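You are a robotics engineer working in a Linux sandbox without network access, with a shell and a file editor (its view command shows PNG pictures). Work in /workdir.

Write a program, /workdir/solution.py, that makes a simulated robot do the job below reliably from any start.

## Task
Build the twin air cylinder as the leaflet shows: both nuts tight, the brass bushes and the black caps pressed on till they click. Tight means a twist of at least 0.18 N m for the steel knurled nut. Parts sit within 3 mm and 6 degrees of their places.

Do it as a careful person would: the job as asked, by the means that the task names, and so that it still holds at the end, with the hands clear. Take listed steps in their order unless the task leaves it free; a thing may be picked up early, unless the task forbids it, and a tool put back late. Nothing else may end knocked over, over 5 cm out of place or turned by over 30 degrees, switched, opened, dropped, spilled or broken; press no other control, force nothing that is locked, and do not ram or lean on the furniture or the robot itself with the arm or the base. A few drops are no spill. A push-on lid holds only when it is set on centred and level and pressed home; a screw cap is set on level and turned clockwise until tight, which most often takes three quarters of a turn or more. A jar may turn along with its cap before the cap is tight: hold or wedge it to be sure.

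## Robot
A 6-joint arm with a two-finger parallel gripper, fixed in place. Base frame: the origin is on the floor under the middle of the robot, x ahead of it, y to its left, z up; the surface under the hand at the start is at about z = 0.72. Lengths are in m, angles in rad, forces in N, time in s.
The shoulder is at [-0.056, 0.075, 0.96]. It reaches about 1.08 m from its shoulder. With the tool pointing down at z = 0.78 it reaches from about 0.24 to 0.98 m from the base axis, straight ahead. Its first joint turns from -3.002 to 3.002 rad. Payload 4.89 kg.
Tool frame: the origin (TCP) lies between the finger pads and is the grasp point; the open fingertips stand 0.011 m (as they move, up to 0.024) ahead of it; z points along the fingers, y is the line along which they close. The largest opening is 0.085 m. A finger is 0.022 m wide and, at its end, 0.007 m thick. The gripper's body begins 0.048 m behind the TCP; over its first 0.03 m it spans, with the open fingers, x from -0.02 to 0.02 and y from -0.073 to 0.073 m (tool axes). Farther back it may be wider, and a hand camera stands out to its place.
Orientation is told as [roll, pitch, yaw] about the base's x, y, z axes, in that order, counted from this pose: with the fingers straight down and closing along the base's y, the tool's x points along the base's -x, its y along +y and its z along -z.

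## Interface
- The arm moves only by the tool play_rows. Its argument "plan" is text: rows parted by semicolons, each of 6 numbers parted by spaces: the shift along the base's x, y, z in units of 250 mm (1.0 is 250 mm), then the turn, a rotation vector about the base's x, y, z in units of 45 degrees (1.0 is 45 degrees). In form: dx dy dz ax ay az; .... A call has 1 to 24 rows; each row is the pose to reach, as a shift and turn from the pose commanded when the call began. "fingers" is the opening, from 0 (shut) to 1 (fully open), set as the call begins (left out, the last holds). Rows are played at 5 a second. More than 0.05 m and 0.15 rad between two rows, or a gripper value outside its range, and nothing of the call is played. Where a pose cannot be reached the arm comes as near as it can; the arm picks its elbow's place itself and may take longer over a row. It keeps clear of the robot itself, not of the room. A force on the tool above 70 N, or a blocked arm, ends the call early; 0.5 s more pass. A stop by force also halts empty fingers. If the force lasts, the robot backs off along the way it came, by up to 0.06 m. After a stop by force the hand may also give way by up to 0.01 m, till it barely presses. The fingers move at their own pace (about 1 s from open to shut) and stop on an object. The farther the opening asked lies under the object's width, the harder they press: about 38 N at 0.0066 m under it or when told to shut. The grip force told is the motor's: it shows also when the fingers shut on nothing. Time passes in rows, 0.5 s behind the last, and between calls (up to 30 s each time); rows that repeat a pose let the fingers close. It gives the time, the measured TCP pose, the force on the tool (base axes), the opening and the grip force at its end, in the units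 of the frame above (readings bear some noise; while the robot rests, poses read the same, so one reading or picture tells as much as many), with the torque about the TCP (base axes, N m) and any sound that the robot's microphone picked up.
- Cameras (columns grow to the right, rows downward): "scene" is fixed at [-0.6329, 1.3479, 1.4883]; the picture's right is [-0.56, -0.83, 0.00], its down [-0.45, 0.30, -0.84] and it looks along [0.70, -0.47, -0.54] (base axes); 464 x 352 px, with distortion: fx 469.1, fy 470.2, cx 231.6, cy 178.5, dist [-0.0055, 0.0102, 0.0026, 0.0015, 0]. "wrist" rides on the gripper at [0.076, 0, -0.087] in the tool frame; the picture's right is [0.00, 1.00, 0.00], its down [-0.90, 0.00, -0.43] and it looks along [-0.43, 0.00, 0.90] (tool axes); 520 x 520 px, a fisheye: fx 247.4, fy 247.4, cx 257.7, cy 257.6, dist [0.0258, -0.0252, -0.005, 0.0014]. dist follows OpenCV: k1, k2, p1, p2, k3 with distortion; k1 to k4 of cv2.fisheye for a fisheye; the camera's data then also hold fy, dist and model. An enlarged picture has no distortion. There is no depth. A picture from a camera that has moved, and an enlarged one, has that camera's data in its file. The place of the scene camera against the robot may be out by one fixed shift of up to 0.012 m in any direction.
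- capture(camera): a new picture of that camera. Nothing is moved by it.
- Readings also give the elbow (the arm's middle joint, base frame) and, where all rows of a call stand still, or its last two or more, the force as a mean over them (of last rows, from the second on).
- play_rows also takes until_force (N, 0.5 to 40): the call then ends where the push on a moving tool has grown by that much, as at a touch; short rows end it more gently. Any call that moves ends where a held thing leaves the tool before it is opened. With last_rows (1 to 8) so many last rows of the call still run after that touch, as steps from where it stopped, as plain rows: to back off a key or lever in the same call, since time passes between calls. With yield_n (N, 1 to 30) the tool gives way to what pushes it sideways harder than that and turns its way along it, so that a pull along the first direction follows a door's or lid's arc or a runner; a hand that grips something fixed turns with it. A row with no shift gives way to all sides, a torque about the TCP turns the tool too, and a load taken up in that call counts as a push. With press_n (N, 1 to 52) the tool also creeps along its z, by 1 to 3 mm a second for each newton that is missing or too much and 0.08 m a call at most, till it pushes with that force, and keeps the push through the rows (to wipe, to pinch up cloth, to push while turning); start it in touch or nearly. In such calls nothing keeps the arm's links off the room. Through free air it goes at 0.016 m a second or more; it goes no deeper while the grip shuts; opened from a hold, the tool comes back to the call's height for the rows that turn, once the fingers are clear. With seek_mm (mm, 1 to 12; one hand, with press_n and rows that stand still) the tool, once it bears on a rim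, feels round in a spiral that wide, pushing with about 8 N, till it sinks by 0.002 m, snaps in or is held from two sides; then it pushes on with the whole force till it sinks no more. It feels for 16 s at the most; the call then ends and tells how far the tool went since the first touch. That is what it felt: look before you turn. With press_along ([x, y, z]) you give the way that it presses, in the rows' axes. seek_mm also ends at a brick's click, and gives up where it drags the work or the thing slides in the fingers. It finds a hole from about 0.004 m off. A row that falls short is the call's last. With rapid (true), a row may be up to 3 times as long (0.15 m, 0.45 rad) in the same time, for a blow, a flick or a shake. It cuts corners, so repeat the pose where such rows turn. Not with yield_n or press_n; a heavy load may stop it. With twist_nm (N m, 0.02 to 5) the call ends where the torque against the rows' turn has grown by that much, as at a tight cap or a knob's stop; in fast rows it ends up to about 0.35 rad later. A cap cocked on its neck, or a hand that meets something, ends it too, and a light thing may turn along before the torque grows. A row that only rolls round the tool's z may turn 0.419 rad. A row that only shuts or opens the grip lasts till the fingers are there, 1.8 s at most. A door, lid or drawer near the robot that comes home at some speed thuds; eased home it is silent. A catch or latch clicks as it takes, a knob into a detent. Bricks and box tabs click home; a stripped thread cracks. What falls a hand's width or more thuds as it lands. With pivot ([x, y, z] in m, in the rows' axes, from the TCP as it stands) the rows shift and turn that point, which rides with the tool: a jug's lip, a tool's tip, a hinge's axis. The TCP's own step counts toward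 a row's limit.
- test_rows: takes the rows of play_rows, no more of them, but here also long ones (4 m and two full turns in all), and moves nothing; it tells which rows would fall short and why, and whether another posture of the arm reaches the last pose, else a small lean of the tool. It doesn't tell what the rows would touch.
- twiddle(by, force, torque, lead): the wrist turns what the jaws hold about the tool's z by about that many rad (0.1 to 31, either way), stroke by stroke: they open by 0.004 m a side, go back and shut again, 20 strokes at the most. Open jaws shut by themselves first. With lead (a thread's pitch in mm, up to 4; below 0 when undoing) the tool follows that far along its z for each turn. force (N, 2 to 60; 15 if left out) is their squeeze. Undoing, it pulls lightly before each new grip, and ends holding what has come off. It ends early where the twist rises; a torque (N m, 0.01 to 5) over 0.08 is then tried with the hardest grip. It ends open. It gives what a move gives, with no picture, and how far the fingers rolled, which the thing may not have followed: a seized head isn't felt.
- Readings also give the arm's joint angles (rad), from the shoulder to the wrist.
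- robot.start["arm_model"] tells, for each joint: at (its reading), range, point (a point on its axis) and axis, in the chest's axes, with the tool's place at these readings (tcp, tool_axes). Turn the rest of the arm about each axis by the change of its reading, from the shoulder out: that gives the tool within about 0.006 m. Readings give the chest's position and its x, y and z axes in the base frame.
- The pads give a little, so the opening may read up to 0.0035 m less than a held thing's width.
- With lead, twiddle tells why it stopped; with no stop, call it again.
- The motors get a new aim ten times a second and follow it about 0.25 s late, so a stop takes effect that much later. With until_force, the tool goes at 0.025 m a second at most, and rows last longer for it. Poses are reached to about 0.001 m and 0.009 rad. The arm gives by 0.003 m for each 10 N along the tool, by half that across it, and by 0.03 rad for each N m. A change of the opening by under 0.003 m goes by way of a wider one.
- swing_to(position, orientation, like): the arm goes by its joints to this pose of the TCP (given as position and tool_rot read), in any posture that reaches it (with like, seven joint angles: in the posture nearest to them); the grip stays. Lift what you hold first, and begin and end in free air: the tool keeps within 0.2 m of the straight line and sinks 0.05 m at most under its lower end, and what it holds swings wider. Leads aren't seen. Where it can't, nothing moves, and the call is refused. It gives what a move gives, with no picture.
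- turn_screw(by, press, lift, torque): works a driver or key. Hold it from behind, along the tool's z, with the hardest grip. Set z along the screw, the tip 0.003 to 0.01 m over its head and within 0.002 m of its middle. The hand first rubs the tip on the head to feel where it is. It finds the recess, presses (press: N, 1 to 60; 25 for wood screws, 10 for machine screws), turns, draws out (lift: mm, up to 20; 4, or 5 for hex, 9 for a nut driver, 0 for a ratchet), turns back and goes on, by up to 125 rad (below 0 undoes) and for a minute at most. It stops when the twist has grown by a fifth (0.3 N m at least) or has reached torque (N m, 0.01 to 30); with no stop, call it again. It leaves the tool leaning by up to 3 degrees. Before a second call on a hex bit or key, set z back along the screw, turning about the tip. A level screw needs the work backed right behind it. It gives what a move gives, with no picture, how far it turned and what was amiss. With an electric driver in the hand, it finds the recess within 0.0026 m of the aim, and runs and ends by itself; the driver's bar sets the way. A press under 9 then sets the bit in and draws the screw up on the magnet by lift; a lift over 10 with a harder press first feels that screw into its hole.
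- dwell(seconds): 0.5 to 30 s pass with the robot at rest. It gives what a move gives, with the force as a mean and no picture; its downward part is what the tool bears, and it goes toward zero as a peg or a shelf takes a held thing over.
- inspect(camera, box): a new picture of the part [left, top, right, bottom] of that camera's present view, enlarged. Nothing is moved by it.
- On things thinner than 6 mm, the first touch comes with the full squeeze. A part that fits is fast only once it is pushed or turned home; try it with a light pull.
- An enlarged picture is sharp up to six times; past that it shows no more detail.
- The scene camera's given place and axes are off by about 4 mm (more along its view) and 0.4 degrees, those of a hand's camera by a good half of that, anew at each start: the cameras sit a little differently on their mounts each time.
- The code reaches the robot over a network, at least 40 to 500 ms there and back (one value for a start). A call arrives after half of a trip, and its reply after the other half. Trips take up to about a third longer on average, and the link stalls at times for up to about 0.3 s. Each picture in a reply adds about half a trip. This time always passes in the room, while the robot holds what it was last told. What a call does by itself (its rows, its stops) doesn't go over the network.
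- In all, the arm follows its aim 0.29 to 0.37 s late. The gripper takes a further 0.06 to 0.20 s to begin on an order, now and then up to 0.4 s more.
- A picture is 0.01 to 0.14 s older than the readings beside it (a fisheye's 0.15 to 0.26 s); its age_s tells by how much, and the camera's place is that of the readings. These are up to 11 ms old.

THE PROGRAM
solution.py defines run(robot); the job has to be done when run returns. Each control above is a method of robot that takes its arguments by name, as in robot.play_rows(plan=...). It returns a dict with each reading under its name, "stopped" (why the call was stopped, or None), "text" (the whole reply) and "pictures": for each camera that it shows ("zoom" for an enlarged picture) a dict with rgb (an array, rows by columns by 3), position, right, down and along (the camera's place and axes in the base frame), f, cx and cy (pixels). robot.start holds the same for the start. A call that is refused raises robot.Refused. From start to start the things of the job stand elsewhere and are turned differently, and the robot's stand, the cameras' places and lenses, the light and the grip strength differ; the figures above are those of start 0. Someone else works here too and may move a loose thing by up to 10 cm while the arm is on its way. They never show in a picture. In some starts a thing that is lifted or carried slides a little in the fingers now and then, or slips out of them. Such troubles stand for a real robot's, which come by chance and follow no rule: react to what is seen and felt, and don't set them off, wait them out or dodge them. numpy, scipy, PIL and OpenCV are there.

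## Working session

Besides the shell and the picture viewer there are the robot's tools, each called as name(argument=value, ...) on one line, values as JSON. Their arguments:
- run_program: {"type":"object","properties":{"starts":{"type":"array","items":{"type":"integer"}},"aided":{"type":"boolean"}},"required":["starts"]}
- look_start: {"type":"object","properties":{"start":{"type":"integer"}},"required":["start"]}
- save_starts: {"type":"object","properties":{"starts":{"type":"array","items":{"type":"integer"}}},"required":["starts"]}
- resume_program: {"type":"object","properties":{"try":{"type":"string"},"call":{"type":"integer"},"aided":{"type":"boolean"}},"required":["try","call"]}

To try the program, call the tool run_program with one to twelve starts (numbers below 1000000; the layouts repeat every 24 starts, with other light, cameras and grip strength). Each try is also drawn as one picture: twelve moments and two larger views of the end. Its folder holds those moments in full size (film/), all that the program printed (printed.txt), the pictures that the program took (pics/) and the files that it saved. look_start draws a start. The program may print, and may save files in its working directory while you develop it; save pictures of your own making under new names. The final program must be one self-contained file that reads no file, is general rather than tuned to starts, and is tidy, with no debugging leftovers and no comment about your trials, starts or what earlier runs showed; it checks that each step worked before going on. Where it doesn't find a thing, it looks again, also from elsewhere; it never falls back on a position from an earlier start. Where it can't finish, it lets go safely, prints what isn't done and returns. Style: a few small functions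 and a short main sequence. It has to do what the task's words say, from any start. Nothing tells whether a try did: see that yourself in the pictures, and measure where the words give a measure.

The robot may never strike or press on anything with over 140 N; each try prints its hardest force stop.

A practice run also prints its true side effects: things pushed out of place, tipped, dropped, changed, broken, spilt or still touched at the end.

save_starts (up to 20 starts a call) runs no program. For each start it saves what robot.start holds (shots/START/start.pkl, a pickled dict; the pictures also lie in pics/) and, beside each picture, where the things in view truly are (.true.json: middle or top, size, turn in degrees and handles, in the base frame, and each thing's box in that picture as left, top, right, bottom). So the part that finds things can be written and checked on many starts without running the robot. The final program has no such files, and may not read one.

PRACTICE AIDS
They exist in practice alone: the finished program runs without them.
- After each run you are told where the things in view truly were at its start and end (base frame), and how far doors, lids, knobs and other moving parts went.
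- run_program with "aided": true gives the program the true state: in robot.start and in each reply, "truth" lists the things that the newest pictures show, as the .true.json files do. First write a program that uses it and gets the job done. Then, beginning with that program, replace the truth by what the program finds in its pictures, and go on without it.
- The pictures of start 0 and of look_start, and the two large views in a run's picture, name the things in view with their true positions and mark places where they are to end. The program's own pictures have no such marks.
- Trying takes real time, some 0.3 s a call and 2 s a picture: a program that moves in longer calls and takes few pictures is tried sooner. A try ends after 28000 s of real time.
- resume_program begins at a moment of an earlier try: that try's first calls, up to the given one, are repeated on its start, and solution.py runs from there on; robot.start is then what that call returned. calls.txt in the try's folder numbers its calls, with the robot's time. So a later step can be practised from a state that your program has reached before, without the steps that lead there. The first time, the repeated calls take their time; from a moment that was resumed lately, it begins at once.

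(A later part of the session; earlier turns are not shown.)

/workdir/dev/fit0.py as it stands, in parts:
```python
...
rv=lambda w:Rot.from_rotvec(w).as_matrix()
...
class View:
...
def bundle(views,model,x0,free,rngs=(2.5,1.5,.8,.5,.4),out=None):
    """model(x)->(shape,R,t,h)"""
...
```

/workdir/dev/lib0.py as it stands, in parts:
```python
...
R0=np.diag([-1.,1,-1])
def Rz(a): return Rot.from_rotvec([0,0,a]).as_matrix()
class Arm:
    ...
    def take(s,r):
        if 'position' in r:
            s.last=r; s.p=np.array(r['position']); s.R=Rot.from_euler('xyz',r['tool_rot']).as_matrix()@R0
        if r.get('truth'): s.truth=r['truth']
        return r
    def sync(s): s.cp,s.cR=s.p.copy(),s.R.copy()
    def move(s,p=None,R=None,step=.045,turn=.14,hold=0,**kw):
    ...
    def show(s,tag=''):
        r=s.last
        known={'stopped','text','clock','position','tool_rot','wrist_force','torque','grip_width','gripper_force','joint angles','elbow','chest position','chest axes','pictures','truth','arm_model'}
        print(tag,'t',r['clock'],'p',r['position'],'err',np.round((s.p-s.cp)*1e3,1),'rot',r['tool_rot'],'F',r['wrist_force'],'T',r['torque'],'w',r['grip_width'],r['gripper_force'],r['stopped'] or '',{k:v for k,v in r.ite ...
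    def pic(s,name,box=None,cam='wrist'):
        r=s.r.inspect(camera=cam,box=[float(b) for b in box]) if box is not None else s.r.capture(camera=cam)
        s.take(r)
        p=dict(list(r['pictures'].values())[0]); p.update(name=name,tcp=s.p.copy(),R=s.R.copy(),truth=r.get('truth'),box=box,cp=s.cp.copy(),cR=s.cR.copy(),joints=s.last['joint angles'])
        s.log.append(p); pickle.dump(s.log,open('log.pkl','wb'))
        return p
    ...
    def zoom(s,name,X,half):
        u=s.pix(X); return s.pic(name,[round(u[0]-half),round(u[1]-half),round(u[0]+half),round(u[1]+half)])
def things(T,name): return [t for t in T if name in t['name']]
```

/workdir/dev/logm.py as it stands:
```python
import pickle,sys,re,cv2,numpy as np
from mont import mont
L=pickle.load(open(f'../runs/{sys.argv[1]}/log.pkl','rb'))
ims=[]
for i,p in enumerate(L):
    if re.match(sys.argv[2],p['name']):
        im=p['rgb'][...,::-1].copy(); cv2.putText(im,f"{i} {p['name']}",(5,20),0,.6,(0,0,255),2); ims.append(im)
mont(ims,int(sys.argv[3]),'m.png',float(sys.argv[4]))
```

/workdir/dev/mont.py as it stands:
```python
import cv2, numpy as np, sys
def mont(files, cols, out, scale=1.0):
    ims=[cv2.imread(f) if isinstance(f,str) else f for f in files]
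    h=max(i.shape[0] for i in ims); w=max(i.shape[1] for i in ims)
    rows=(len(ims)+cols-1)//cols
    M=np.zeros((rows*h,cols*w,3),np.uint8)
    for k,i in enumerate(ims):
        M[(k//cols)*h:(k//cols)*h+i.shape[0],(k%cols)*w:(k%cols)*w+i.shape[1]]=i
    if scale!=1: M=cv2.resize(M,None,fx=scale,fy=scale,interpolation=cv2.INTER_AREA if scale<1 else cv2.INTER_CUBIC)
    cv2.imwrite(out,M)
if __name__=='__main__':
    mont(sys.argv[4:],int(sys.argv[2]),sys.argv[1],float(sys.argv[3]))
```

View /workdir/dev/m.png

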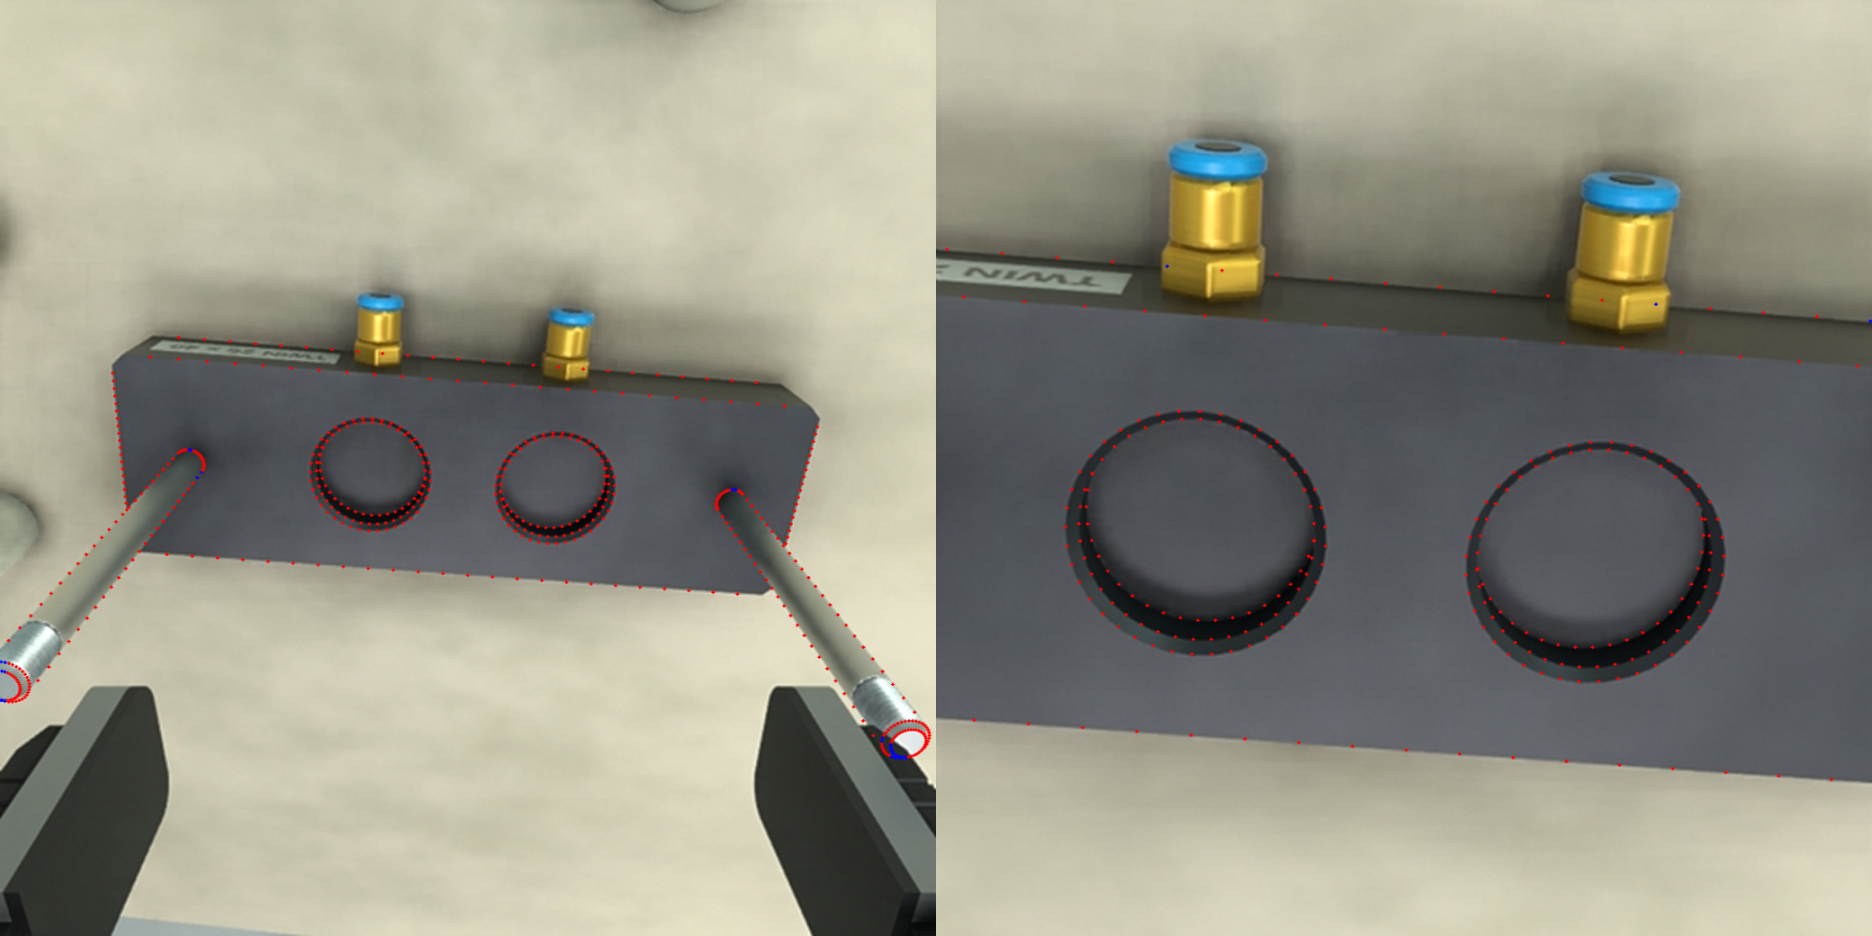

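```bash
cd /workdir/dev; export OMP_NUM_THREADS=1 OPENBLAS_NUM_THREADS=1; cat > g2.py <<'E'
from fit0 import *
L=pickle.load(open('../runs/005_start6/log.pkl','rb'))
V=lambda n:[View(p) for p in L if p['name']==n]
def base(x):
    S=dict(plate=(95,29,24,3),posts=[(s*76,[(4,24),(4,129),(3,130)]) for s in(1,-1)],holes=[(s*26,[(15.3,16),(15.3,22.5),(16.8,24)]) for s in(1,-1)])
    return S,rv([0,0,x[9]*np.pi/180]),np.r_[x[7:9],x[10]],x[:7]
x=np.r_[.9,.7,0,3.5,3.2,-7.7,0,622.06,27.3,138.8,720]
x,e,ims=bundle(V('base'),base,x,range(11),(1,.5,.5)); print(x,e)
x[6]=0
x,e,ims=bundle(V('base'),base,x,[0,1,2,3,4,5,7,8,9,10],(1,.5,.5)); print(x,e)
h=x[:7]; out=[]
D={'barrel':(lambda a,b,c,d,e,f:dict(posts=[(0,[(a-1,0),(a,1),(a,b),(c,90)])],holes=[(0,[(d,0),(d,e),(f,90)])]),[15,89.5,14.5,13,89,14]),
'sleeve':(lambda a,b,c,d,e,f:dict(posts=[(0,[(c,0),(a,30-b),(a,b),(c,30)])],holes=[(0,[(d,0),(d,e),(f,30)])]),[11,29,10,6.6,28.5,8.1]),
'bush':(lambda a,b,c,d,e,f,g:dict(posts=[(0,[(a-1,0),(a,g),(a,b),(c,b+.01),(c,d),(e,24)])],holes=[(0,[(f,0),(f,24)])]),[9,12,12.5,23,11.5,6.4,1]),
'cap':(lambda a,b,c,d,e:dict(posts=[(0,[(a,e),(a,b),(c,d)])]),[11,15,8,19,0]),
'nut':(lambda a,b,c,d,e,f:dict(posts=[(0,[(10,0),(10,b-.01),(a,b),(a,c),(d,f)])],holes=[(0,[(e,0),(e,f)])]),[13.5,4,19,12.5,4.4,20])}
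for n,(F,d) in D.items():
    m=lambda x:(F(*x[10:]),np.eye(3),x[7:10],x[:7])
    x=np.r_[h,419 if n!='sleeve' else 417,219,720,d]
    x,e,ims=bundle(V(n),m,x,[7,8],(6,4,3,2,1))
    x,e,ims=bundle(V(n),m,x,[7,8]+list(range(10,len(x))),(1.5,.8,.5,.4,.3)); print(n,x[7:],e)
    x,e,ims=bundle(V(n),m,x,[0,1,7,8,9]+list(range(10,len(x))),(.4,.3)); print(n,x[:2],x[7:],e)
    out.append(ims[0][200:850,200:850])
def rod(x):
    a,b,c,d,e,f,g=x[12:]
    return dict(posts=[(0,[(a,60),(a,b-c),(a-c,b),(d,b+.01),(d,e),(f,g)])]),rv([x[10]*1e-3,x[11]*1e-3,0]),x[7:10],x[:7]
x=np.r_[h,576,412.5,725,0,0,6,135,.8,4,155,3,156]
x,e,ims=bundle(V('rod')+V('rack'),rod,x,[7,8,13],(3,2,1,1)); print(x[7:],e)
x,e,ims=bundle(V('rod')+V('rack'),rod,x,[7,8]+list(range(10,19)),(1,.5,.4,.3)); print(x[7:],e)
out.append(ims[0][200:850,200:850])
def rack(x):
    a,b,c,d,e,f=x[10:]
    return dict(plate=(a,b,c,3),posts=[(s*35,[(12.6,5),(12.6,f),(6,f+.01),(6,140)]) for s in(1,-1)],holes=[]),rv([0,0,x[9]*np.pi/180]),np.r_[x[7:9],720],x[:7]
def rack(x):
    a,b,c,d,e,f=x[10:]
    return dict(plate=(a,b,c,3),holes=[(s*f,[(d,c-10),(d,c-e+d),(e,c)]) for s in(1,-1)]),rv([0,0,x[9]*np.pi/180]),np.r_[x[7:9],720],x[:7]
x=np.r_[h,601,387.5,-45,70,31,30,13,14.5,35]
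x,e,ims=bundle(V('rack'),rack,x,[7,8,10,11,12],(6,4,3,2)); print(x[7:],e)
x,e,ims=bundle(V('rack'),rack,x,range(7,16)); print(x[7:],e)
out.append(ims[1][:650,200:850])
L=pickle.load(open('../runs/004_start1/log.pkl','rb'))
x=np.r_[0,0,0,0,0,0,0,655.5,590,16,720]
x,e,ims=bundle(V('base0')+V('base1')+V('base2'),base,x,[0,1,7,8,9],(5,3,2)); 
x,e,ims=bundle(V('base0')+V('base1')+V('base2'),base,x,[0,1,2,3,4,5,7,8,9]); print(x,e);h=x[:7]
def head(x):
    a,b,c,d=x[10:]
    return dict(plate=(95,21,20,3),holes=[(s*26,[(a,0),(a,20-b+a),(b,20)]) for s in(1,-1)]+[(s*76,[(c,0),(c,20-d+c),(d,20)]) for s in(1,-1)]),rv([0,0,x[9]*np.pi/180]),np.r_[x[7:9],720],x[:7]
x=np.r_[h,610,421,-46,9.2,10.2,4.7,5.7]
x,e,ims=bundle(V('head'),head,x,[7,8,9],(4,3,2)); x,e,ims=bundle(V('head'),head,x,range(7,14),(1,.5,.5)); print(x[7:],e); out.append(ims[0][200:850,100:750])
def yoke(x):
    a,b,c=x[10:]
    return dict(plate=(42,13,12,3),holes=[(s*c,[(a,0),(a,12-b+a),(b,12)]) for s in(1,-1)]),rv([0,0,x[9]*np.pi/180]),np.r_[x[7:9],720],x[:7]
x=np.r_[h,863,438,-1,4.5,6,26]
x,e,ims=bundle(V('yoke'),yoke,x,[7,8,9],(4,3,2)); x,e,ims=bundle(V('yoke'),yoke,x,range(7,13),(1,.5,.5)); print(x[7:],e); out.append(ims[0][200:850,100:750])
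mont(out,3,'m.png',.85)
E
time python3 g2.py
```

```text
[  0.35   0.89  35.59   1.56   4.51 -10.12   5.2  621.95  27.27 138.62 684.54] 0.22410363232314998
[  0.32   1.18  36.13   3.66   6.13 -13.2    0.   621.92  27.3  138.44 685.2 ] 0.22977384700511835
barrel [418.5  219.61 720.    14.88  89.54  14.05  13.28  89.08  14.06] 0.20934767352509526
barrel [-4.41  1.09] [418.66 219.55 724.97  13.96  89.57  13.2   12.46  89.14  13.19] 0.21152632894503431
sleeve [417.83 220.02 720.     9.77  31.4   10.35   6.6   28.5    8.1 ] 0.6752057492558666
sleeve [0.25 1.21] [417.72 220.09 719.92   9.57  31.43  10.29   6.6   28.5    8.1 ] 0.5137362842368366
bush [416.27 218.86 720.     8.91  10.17  11.59  21.79  11.46   6.4   -0.07] 0.21471652871885952
bush [0.35 1.3 ] [416.3  219.07 719.78   8.71  10.31  11.53  22.23  11.21   6.4   -0.89] 0.12210124263868372
cap [418.66 225.22 720.    10.94  15.9    8.    19.    -0.59] 0.12022967687132832
cap [0.3  1.04] [418.66 225.03 719.82  10.83  15.8    8.    19.    -0.68] 0.09141394783236076
nut [420.06 221.05 720.    13.17   2.3   18.07  21.65   4.4   30.68] 0.2999555855304506
nut [0.42 1.31] [420.16 221.11 719.88  13.23   2.48  18.17  21.38   4.4   30.26] 0.22593554095428944
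[576.64 412.68 725.     0.     0.     6.   131.92   0.8    4.   155.     3.   156.  ] 0.719207551480505
[576.07 412.63 725.    -0.61   5.55   5.92 131.29   1.12   4.05 154.62   2.94 155.91] 0.3026961261785649
[600.95 387.19 -45.    70.71  30.64  31.94  13.    14.5   35.  ] 0.8473927772348385
[600.88 387.38 -45.85  70.93  30.84  32.43  12.44  14.65  34.55] 0.26661104012505665
[  2.96  -0.     0.83   1.66  -2.85  -2.27   0.   655.39 589.6   15.9  720.  ] 0.20766807750868943
[609.72 421.39 -46.31   9.2    9.96   4.45   5.26] 0.20743583897308712
[863.39 438.53  -1.16   4.61   5.84  26.02] 0.13922190751980312
real	0m14.781s
user	0m14.583s
sys	0m0.260s
```

View /workdir/dev/m.png

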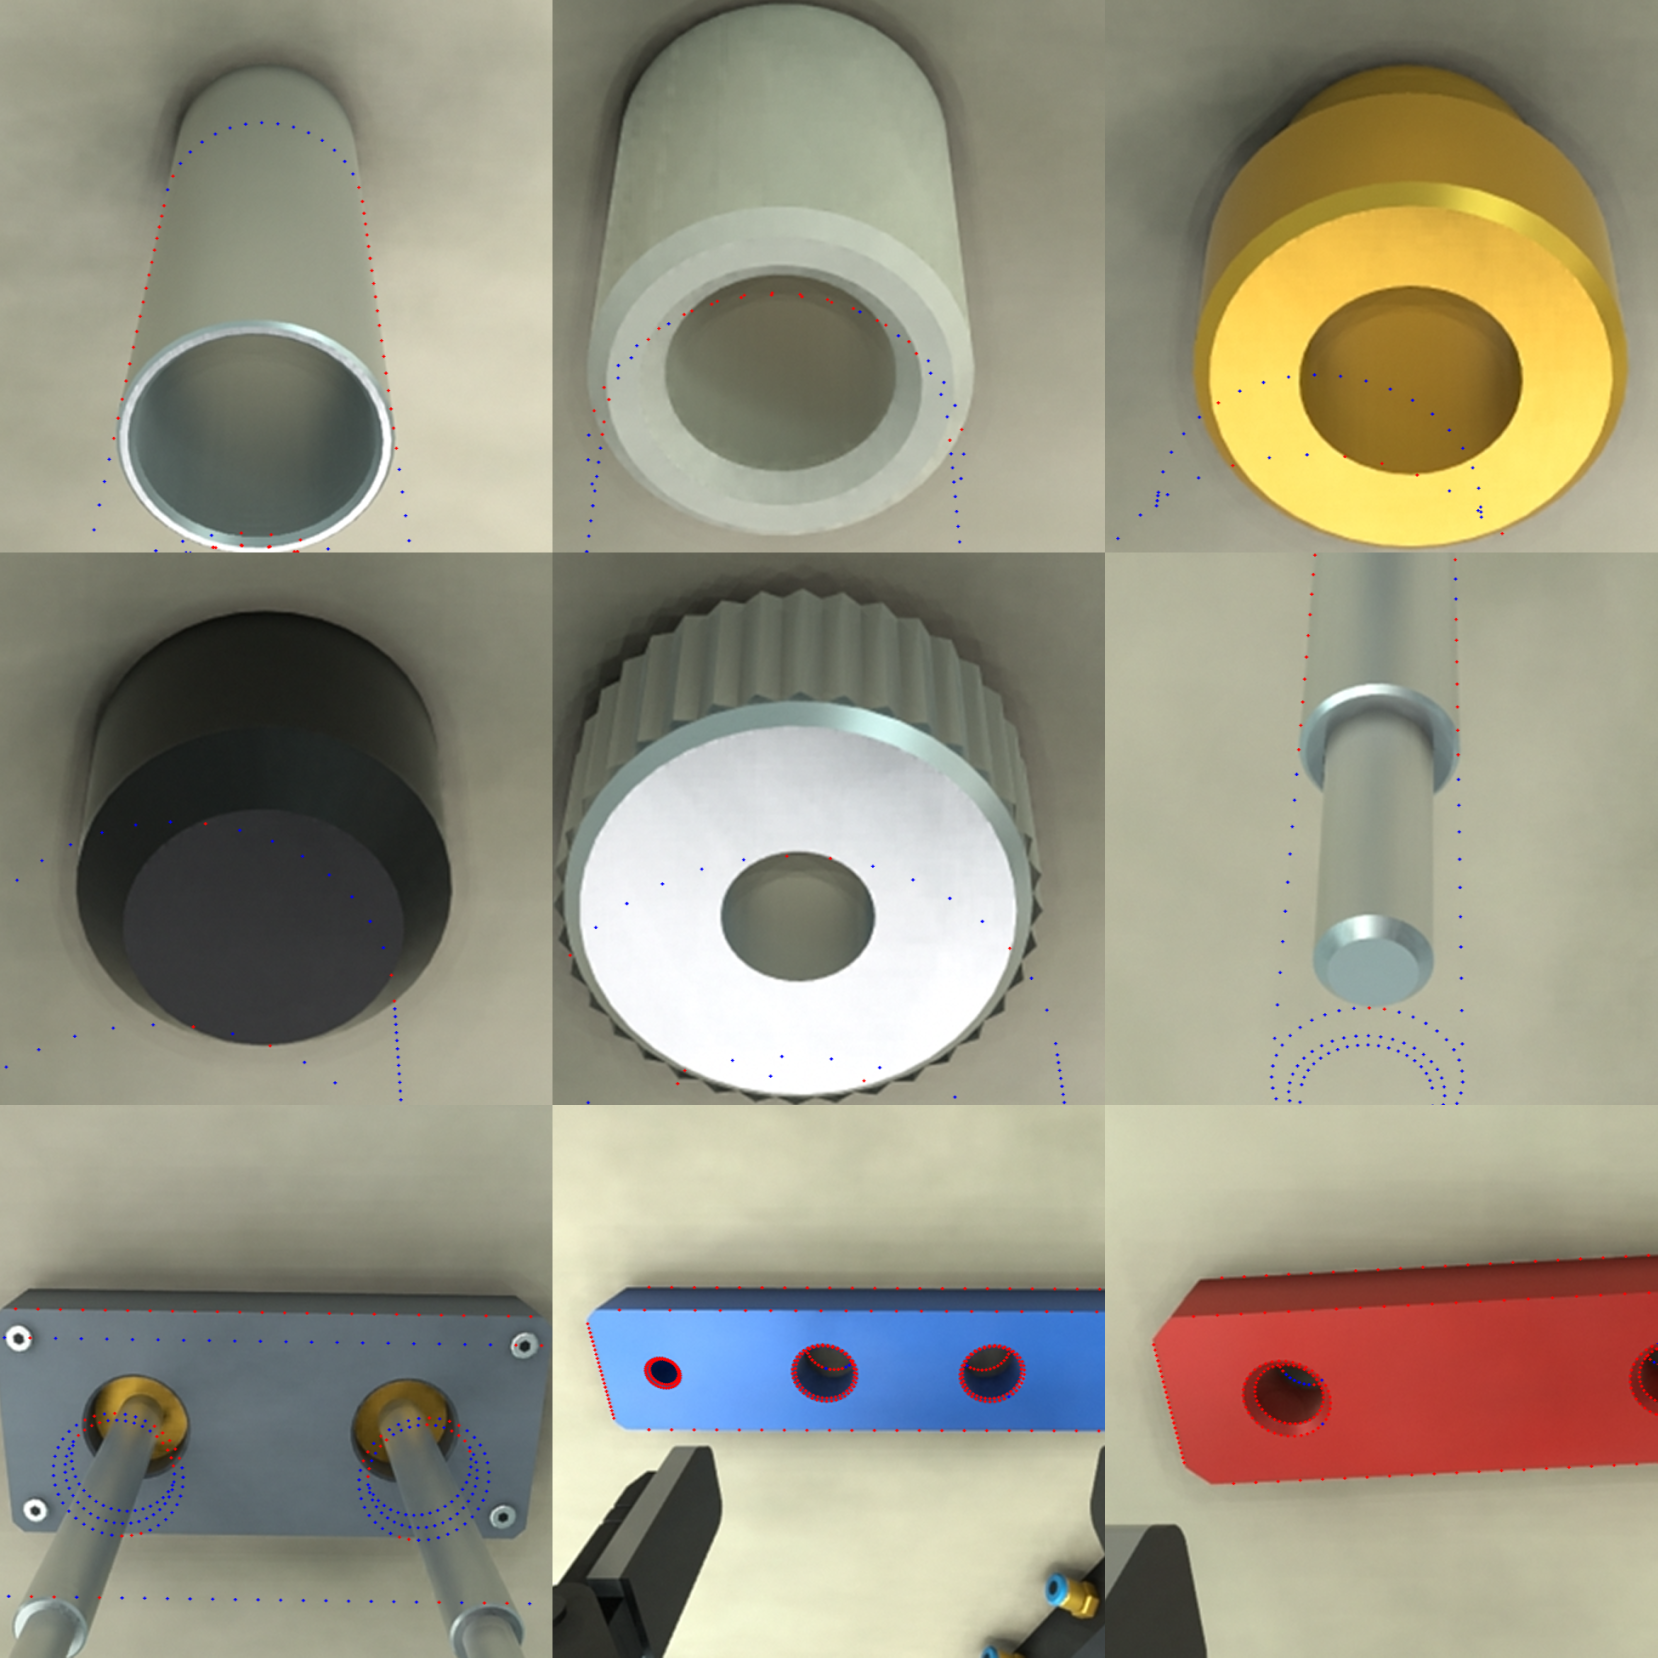

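```bash
cd /workdir/dev; export OMP_NUM_THREADS=1 OPENBLAS_NUM_THREADS=1; sed -i "s/x,e,ims=bundle(V('base'),base,x,range(11),(1,.5,.5)); print(x,e)/x,e,ims=bundle(V('base'),base,x,[0,1,2,3,4,6,7,8,9],(1,.5,.5)); print(x,e)/; s/\[0,1,2,3,4,5,7,8,9,10\]/[0,1,2,3,4,7,8,9]/; s/x=np.r_\[.9,.7,0,3.5,3.2,-7.7,0,622.06,27.3,138.8,720\]/x=np.r_[.9,.4,0,3.5,1.7,-4.5,0,622.06,27.3,139,720]/" g2.py; python3 g2.py
```

```text
[  0.37   0.53   0.21   1.69   2.13  -4.5    4.84 622.08  27.27 138.98 720.  ] 0.24347173552882917
[  0.35   0.56   1.33   3.64   2.22  -4.5    0.   622.08  27.28 138.99 720.  ] 0.24389667433743187
barrel [418.61 219.65 720.    14.91  89.52  14.46  13.04  89.    13.62] 0.41071835064357765
barrel [-0.11  0.46] [418.6  219.65 720.89  14.83  89.3   14.36  12.9   88.91  13.54] 0.2821326089109542
sleeve [418.95 221.49 720.    10.96  29.     9.75   6.55  28.83   7.96] 0.415790041966241
sleeve [0.66 0.56] [418.94 221.48 719.76  11.01  28.8    9.79   6.58  28.6    7.98] 0.21741936538409157
bush [421.61 217.84 720.     8.98  11.94  12.42  22.95  11.5    6.36   1.17] 0.5258520211292523
bush [1.39 0.58] [421.67 217.74 718.64   9.05  11.8   12.63  22.93  11.63   6.45   0.69] 0.2296434386796499
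cap [418.91 218.5  720.    10.9   15.22   7.97  19.2    0.22] 0.4931823086957198
cap [-8.31  0.38] [419.   218.41 733.45   9.68  15.32   7.06  18.86   2.05] 0.30672058787275525
nut [419.26 219.99 720.    13.35   5.61  19.1   12.39   4.36  20.17] 0.46306487868272583
nut [3.13 0.49] [419.2  220.03 716.    13.84   4.79  18.87  12.83   4.52  19.96] 0.21561232615007675
[576.42 412.39 725.     0.     0.     6.   134.17   0.8    4.   155.     3.   156.  ] 0.3980886028360755
[576.16 412.28 725.    -0.84   1.87   5.98 134.07   0.54   3.97 155.02   2.97 156.07] 0.2712851315902701
[600.97 387.26 -45.    70.    29.99  29.69  13.    14.5   35.  ] 0.5473067031271196
[600.95 387.33 -45.32  70.06  29.99  29.87  13.01  14.09  35.02] 0.2254959299817835
[  2.96  -0.     0.83   1.66  -2.85  -2.27   0.   655.39 589.6   15.9  720.  ] 0.20766807750868943
[609.72 421.39 -46.31   9.2    9.96   4.45   5.26] 0.20743583897308712
[863.39 438.53  -1.16   4.61   5.84  26.02] 0.13922190751980312
```

View /workdir/dev/m.png

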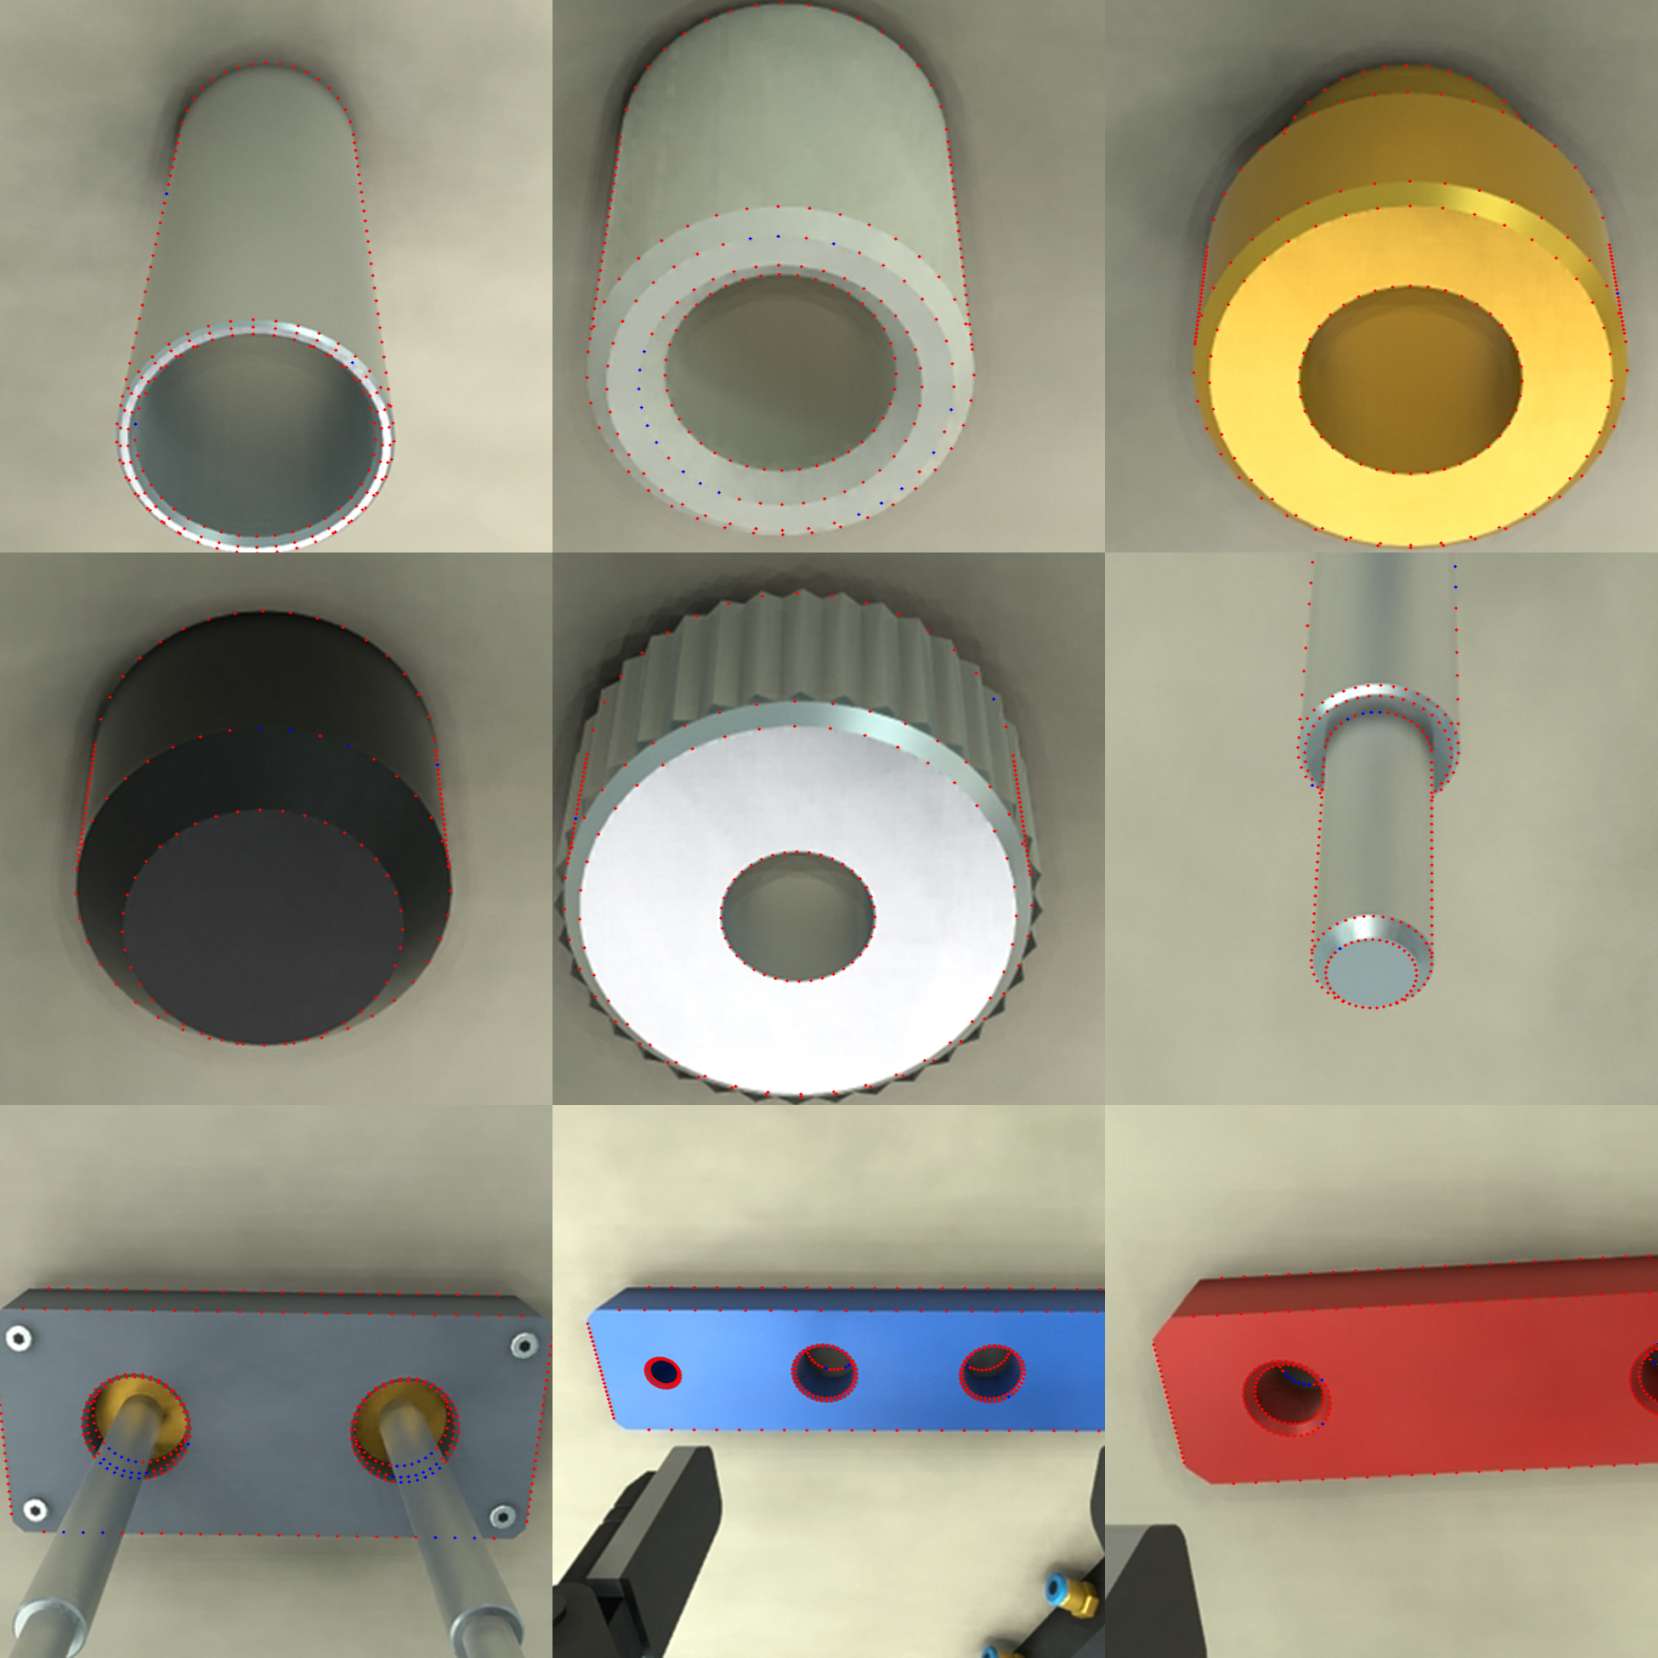

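```bash
cd /workdir; cat dev/lib0.py - > solution.py <<'E'
def szoom(a,name,X,half):
    p=a.r.start['pictures']['scene']; c=np.array([p['right'],p['down'],p['along']])@(np.array(X)-p['position'])
    u=np.array([p['cx'],p['cy']])+p['f']*c[:2]/c[2]
    return a.pic(name,[round(u[0]-half*1.3),round(u[1]-half),round(u[0]+half*1.3),round(u[1]+half)],'scene')
def run(robot):
    a=Arm(robot); T=robot.start['truth']
    def e(tag): print(tag,np.round((a.p-a.cp)*1e3,1),np.round(Rot.from_matrix(a.R@a.cR.T).as_rotvec()*1e3),end=' | ')
    a.move([.75,-.1,.95],hold=2); e('at')
    for ax,nm in enumerate('xyz'):
        for sg in(1,-1):
            print()
            for i in range(7):
                d=np.zeros(3); d[ax]=sg*.0003; a.move(a.cp+d); e(nm+'%+d'%sg)
    print()
    for i in range(6): a.move(a.cp-[0,0,.003]); e('down')
    print()
    for i in range(3): a.move(a.cp-[0,0,.01],step=.002,until_force=4); e('downf')
    for i in range(2): a.take(robot.dwell(seconds=2)); e('dwell')
    for tgt,yy in (([.7,-.15,.9],1),([.8,0,.93],-1),([.5,.25,.9],0)):
        print(); tgt=np.array(tgt); R=Rz(yy)@R0; a.move(tgt,R)
        for i in range(6):
            print(np.round((a.p-tgt)*1e3,1),np.round(Rot.from_matrix(a.R@R.T).as_rotvec()*1e3),end=' | '); a.move(a.cp+tgt-a.p,R@a.R.T@a.cR)
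    print(); a.sync()
    S=np.array([.42,.22])
    for n,gz in [('yoke',.7455),('head',.744),('base',.742)]:
        t=things(T,n)[0]; c=np.array(t['centre']); yy=np.radians((t['yaw']+90)%180-90)
        if n=='base': c=np.array([.6221,.0292,0]); 
        a.move([a.cp[0],a.cp[1],.93]); a.move([c[0],c[1],.93],Rz(yy)@R0,fingers=min(1,(t['size'][1]+.02)/.085)); a.move([c[0],c[1],.86 if n=='base' else .8]); a.sync(); a.move([c[0],c[1],gz],step=.005,until_force=5); a.show(n)
        if n=='base': szoom(a,'basegrip',a.p+[0,0,.05],60)
        a.move(fingers=0); a.show(' grip'); a.move(a.cp+[0,0,.01],step=.002,until_force=25); a.move(hold=4); a.show(' up')
        if n=='base': break
        a.move([c[0],c[1],.95]);  a.move([*S,.95],Rz(-.94)@R0,hold=4); a.show(' held')
        a.pic('held_'+n); a.zoom('held_'+n,a.p+a.R@[.03,0,.015],90)
        a.move([*S,.95],Rz(-.94)@Rot.from_rotvec([0,-1.45,0]).as_matrix()@R0,hold=2); szoom(a,'under_'+n,a.p+a.R[:,2]*.03,30 if n!='head' else 40); a.move([*S,.95],Rz(-.94)@R0)
        a.move([c[0],c[1],.95],Rz(yy)@R0); a.move([c[0],c[1],gz+.01]); a.move([c[0],c[1],gz-.005],step=.002,until_force=4); a.move(fingers=(t['size'][1]+.02)/.085)
    a.move(a.cp-[0,0,.01]); a.move(fingers=1); a.move([a.cp[0],a.cp[1],.95]); a.move([.85,-.1,.95],R0); a.move([.85,-.1,.80]); a.sync(); print(a.p)
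    print(robot.test_rows(plan='; '.join('%f 0 0 0 0 0'%(x/250) for x in range(110,135,3)))['text'])
E
```

```text
(no output)
```

run_program(starts=[6], aided=true)

```text
start 6: the program ran to its end; ended at 183 s after 125 calls; force stops 0; side effects: none; picture: runs/006_start6/film.png
truly, at the start (base frame, m): cylinder base middle [0.628, 0.036, 0.785], turned 139.0 degrees; blue cylinder head middle [0.92, 0.009, 0.73], turned -33.0 degrees; red yoke middle [0.879, 0.218, 0.726], turned 12.0 degrees; cylinder barrel middle [0.385, 0.509, 0.765], turned 103.0 degrees; piston rod middle [0.576, 0.414, 0.803], turned -45.0 degrees; white stop sleeve middle [0.439, 0.449, 0.735], turned -130.0 degrees; cylinder barrel middle [0.743, 0.101, 0.765], turned -117.0 degrees; piston rod middle [0.626, 0.364, 0.803], turned -45.0 degrees; white stop sleeve middle [0.491, 0.096, 0.735], turned 88.0 degrees; steel knurled nut middle [0.81, 0.12, 0.73], turned 129.0 degrees; brass guide bush middle [0.646, 0.24, 0.732], turned 149.0 degrees; black buffer cap middle [0.798, 0.173, 0.729], turned -155.0 degrees; steel knurled nut middle [0.854, 0.333, 0.73], turned 117.0 degrees; brass guide bush middle [0.55, 0.161, 0.732], turned 20.0 degrees; black buffer cap middle [0.902, 0.139, 0.729], turned 94.0 degrees
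truly, at the end (base frame, m): cylinder base middle [0.628, 0.036, 0.785], turned 139.0 degrees; blue cylinder head middle [0.918, 0.008, 0.73], turned -33.0 degrees; red yoke middle [0.88, 0.219, 0.726], turned 12.0 degrees; cylinder barrel middle [0.385, 0.509, 0.765], turned 103.0 degrees; piston rod middle [0.576, 0.414, 0.803], turned -45.0 degrees; cylinder barrel middle [0.743, 0.101, 0.765], turned -117.0 degrees; piston rod middle [0.626, 0.364, 0.803], turned -45.0 degrees; white stop sleeve middle [0.491, 0.096, 0.735], turned 88.0 degrees; steel knurled nut middle [0.81, 0.12, 0.73], turned 129.0 degrees; brass guide bush middle [0.646, 0.24, 0.732], turned 149.0 degrees; black buffer cap middle [0.798, 0.173, 0.729], turned -155.0 degrees; steel knurled nut middle [0.854, 0.333, 0.73], turned 117.0 degrees; black buffer cap middle [0.902, 0.139, 0.729], turned 94.0 degrees
-0.21, -0.42], "joints allow a turn about the tool's z of": [3.142, -2.793]}
 held t 105.7 p [0.4183, 0.2202, 0.9502] err [-1.7  0.2  0.2] rot [-0.004, 0.005, -0.935] F [0.2, -0.6, -0.4] T [-0.03, 0.02, -0.01] w 0.0258 36.3  {'mean force': [-0.52, 0.11, -0.68], "joints allow a turn about the tool's z of": [1.745, -4.189]}
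head t 129.4 p [0.9161, 0.0074, 0.7421] err [-3.9 -1.6 -1.9] rot [0.005, 0.009, -0.574] F [0.4, -0.6, -0.8] T [0.02, -0.01, 0.02] w 0.0623 0.1  {"joints allow a turn about the tool's z of": [2.618, -3.491]}
 grip t 131.6 p [0.9164, 0.0079, 0.7426] err [-3.6 -1.1 -1.4] rot [0.007, 0.007, -0.572] F [0.1, -0.4, 1.1] T [-0.18, -0.15, 0.01] w 0.0421 35.7  {'mean force': [-0.17, 0.54, 1.95], "joints allow a turn about the tool's z of": [2.618, -3.491]}
 up t 135.3 p [0.9161, 0.0076, 0.7522] err [-3.9 -1.4 -1.8] rot [0.007, 0.007, -0.573] F [0.1, 0.0, -3.0] T [0.0, 0.03, -0.02] w 0.0421 36.1  {'mean force': [-0.16, -0.03, -3.72], "joints allow a turn about the tool's z of": [2.618, -3.491]}
 held t 141.2 p [0.4143, 0.2194, 0.9507] err [-5.7 -0.6  0.7] rot [-0.006, -0.003, -0.941] F [-0.1, 0.1, -4.7] T [0.0, 0.05, -0.02] w 0.0421 35.6  {'mean force': [-0.74, 0.38, -3.82], "joints allow a turn about the tool's z of": [1.745, -4.189]}
base t 167.3 p [0.6225, 0.0263, 0.7645] err [0. 0. 0.] rot [-0.002, -0.002, -0.719] F [0.7, -0.5, -0.5] T [-0.02, 0.02, -0.01] w 0.0851 0.0 stopped in row 22: the force on the tool changed by as much as was asked; the commanded pose now lies on the row's line, as far along as the tool got {"joints allow a turn about the tool's z of": [2.443, -3.491], 'stopped in row 22': "the force on the tool changed by as much as was asked; the commanded pose now lies on the row's line, as far along as the tool got"}
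 grip t 169.9 p [0.6223, 0.0269, 0.7678] err [-0.2  0.6  3.3] rot [0.0, -0.005, -0.719] F [-1.9, -0.7, 9.4] T [0.01, 0.08, 0.01] w 0.0 26.0  {'mean force': [-0.68, 0.2, 5.88], "joints allow a turn about the tool's z of": [2.443, -3.491]}
 up t 173.2 p [0.6215, 0.0278, 0.7684] err [0.  0.  0.1] rot [0.0, -0.007, -0.719] F [-0.9, 0.5, 0.0] T [0.01, 0.01, 0.01] w 0.0 29.1  {'mean force': [0.06, 0.05, 0.03], "joints allow a turn about the tool's z of": [2.443, -3.491]}
[ 0.8507 -0.1     0.7985]
would fall short: row 9 (row 9: joint 3 at its end (1 is at the shoulder); short by 0.005 m and 0.0 rad; no clear posture reaches the last pose from here; it does with the tool turned by [0.367, -0.367, 0.0] rad about the base axes)
```

```bash
cd /workdir/dev; head -12 ../runs/006_start6/printed.txt | tr -s ' ' | sed 's/\. / /g; s/\.\]/]/g; s/\[ /[/g'; python3 logm.py 006_start6 '.' 4 0.85
```

```text
at [-1.2 2.3 0.5] [0 0 0] | 
x+1 [-1.1 1.7 0.5] [0 0 0] | x+1 [-1.4 1.7 0.5] [0 0 0] | x+1 [-0.7 0.3 0.5] [0 0 0] | x+1 [-1 0.3 0.6] [0 0 0] | x+1 [-0.9 1.6 0.4] [0 0 0] | x+1 [-1.2 1.6 0.4] [0 0 0] | x+1 [-1.1 0.6 0.5] [0 0 0] | 
x-1 [0 1 0.5] [0 0 0] | x-1 [0.6 1 -0.4] [0 0 0] | x-1 [-0.1 0.5 -0.7] [0 0 0] | x-1 [0.2 0.6 -0.7] [0 0 0] | x-1 [-0.4 0.2 -0.5] [0 0 0] | x-1 [-0.1 0.2 -0.5] [0 0 0] | x-1 [0.2 0.2 -0.5] [0 0 0] | 
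y+1 [0.2 -0.1 -0.5] [0 0 0] | y+1 [0.2 -0.4 -0.5] [0 0 0] | y+1 [0.6 0.6 -0.5] [0 0 0] | y+1 [0.6 0.3 -0.5] [0 0 0] | y+1 [0.6 0 -0.2] [0 0 0] | y+1 [0.4 -0.3 0.4] [0 0 0] | y+1 [0.6 -0.6 -0.6] [0 0 0] | 
y-1 [-0.2 -0.8 0.2] [0 0 0] | y-1 [-0.1 -0.5 0.1] [0 0 0] | y-1 [-0.1 -0.2 0.2] [0 0 0] | y-1 [-0.1 -0.5 0.2] [0 0 0] | y-1 [-0.1 -0.2 0.3] [0 0 0] | y-1 [-0.3 0.9 -0.6] [0 0 0] | y-1 [0.2 0.2 -0.6] [0 0 0] | 
z+1 [0 0.2 0.1] [0 0 0] | z+1 [0.1 0.4 0.9] [0 0 0] | z+1 [0.1 0.4 0.6] [0 0 0] | z+1 [0.1 0.4 0.3] [0 0 0] | z+1 [0.5 -0.5 0.9] [0 0 0] | z+1 [0.5 -0.5 0.6] [0 0 0] | z+1 [-0.5 -1.1 1.3] [0 0 0] | 
z-1 [-0.5 -1 0.6] [0 0 0] | z-1 [-0.5 -1 1 ] [0 0 0] | z-1 [0.5 -0.5 0.1] [0 0 0] | z-1 [0.5 -0.5 0.5] [0 0 0] | z-1 [0.6 -0.6 -0.2] [0 0 0] | z-1 [0.6 -0.6 -0.8] [0 0 0] | z-1 [0.5 -0.6 -0.5] [0 0 0] | 
down [0.6 -0.6 -0.5] [0 0 0] | down [0.1 0.4 0.2] [0 0 0] | down [0.1 0.3 0 ] [0 0 0] | down [0.1 0.3 -0.1] [0 0 0] | down [0.7 -0.4 0.2] [0 0 0] | down [0.1 0.5 -0.2] [0 0 0] | 
downf [0.7 -0.6 -0.1] [0 0 0] | downf [0.1 0.6 -0.6] [0 0 0] | downf [-0.6 0.2 0.4] [0 0 0] | dwell [-0.7 0.2 0.3] [0 0 0] | dwell [-0.7 0.2 0.3] [0 0 0] | 
[-1 -0.2 -0.4] [-1 2 5] | [0 0.3 0.7] [1 -4 -3] | [0.2 0.5 -0.5] [-1 3 -3] | [0.8 -0.6 0.9] [1 -4 4] | [0.5 -0.5 -0.4] [-3 5 -5] | [0.2 0.5 -0.1] [1 -3 4] | 
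[0.4 0.6 1.3] [-5 0 2] | [0.2 0.1 0.1] [4 3 2] | [-0.4 -1.4 0.1] [-3 -2 -7] | [0.1 0.6 -1 ] [4 3 2] | [0.4 -0.3 -1 ] [-3 -2 2] | [-0.1 0.8 1.3] [4 3 2] | 
[-0.1 -0.3 -0.9] [3 -4 0] | [-0.1 -0.9 0.3] [0 7 -2] | [0.4 0.5 0.4] [-3 -5 -2] | [0.2 -0.9 0.2] [1 5 7] | [-0.3 0.3 -0.8] [3 -5 -2] | [-0.3 0.2 0.3] [0 3 -2] | 
```

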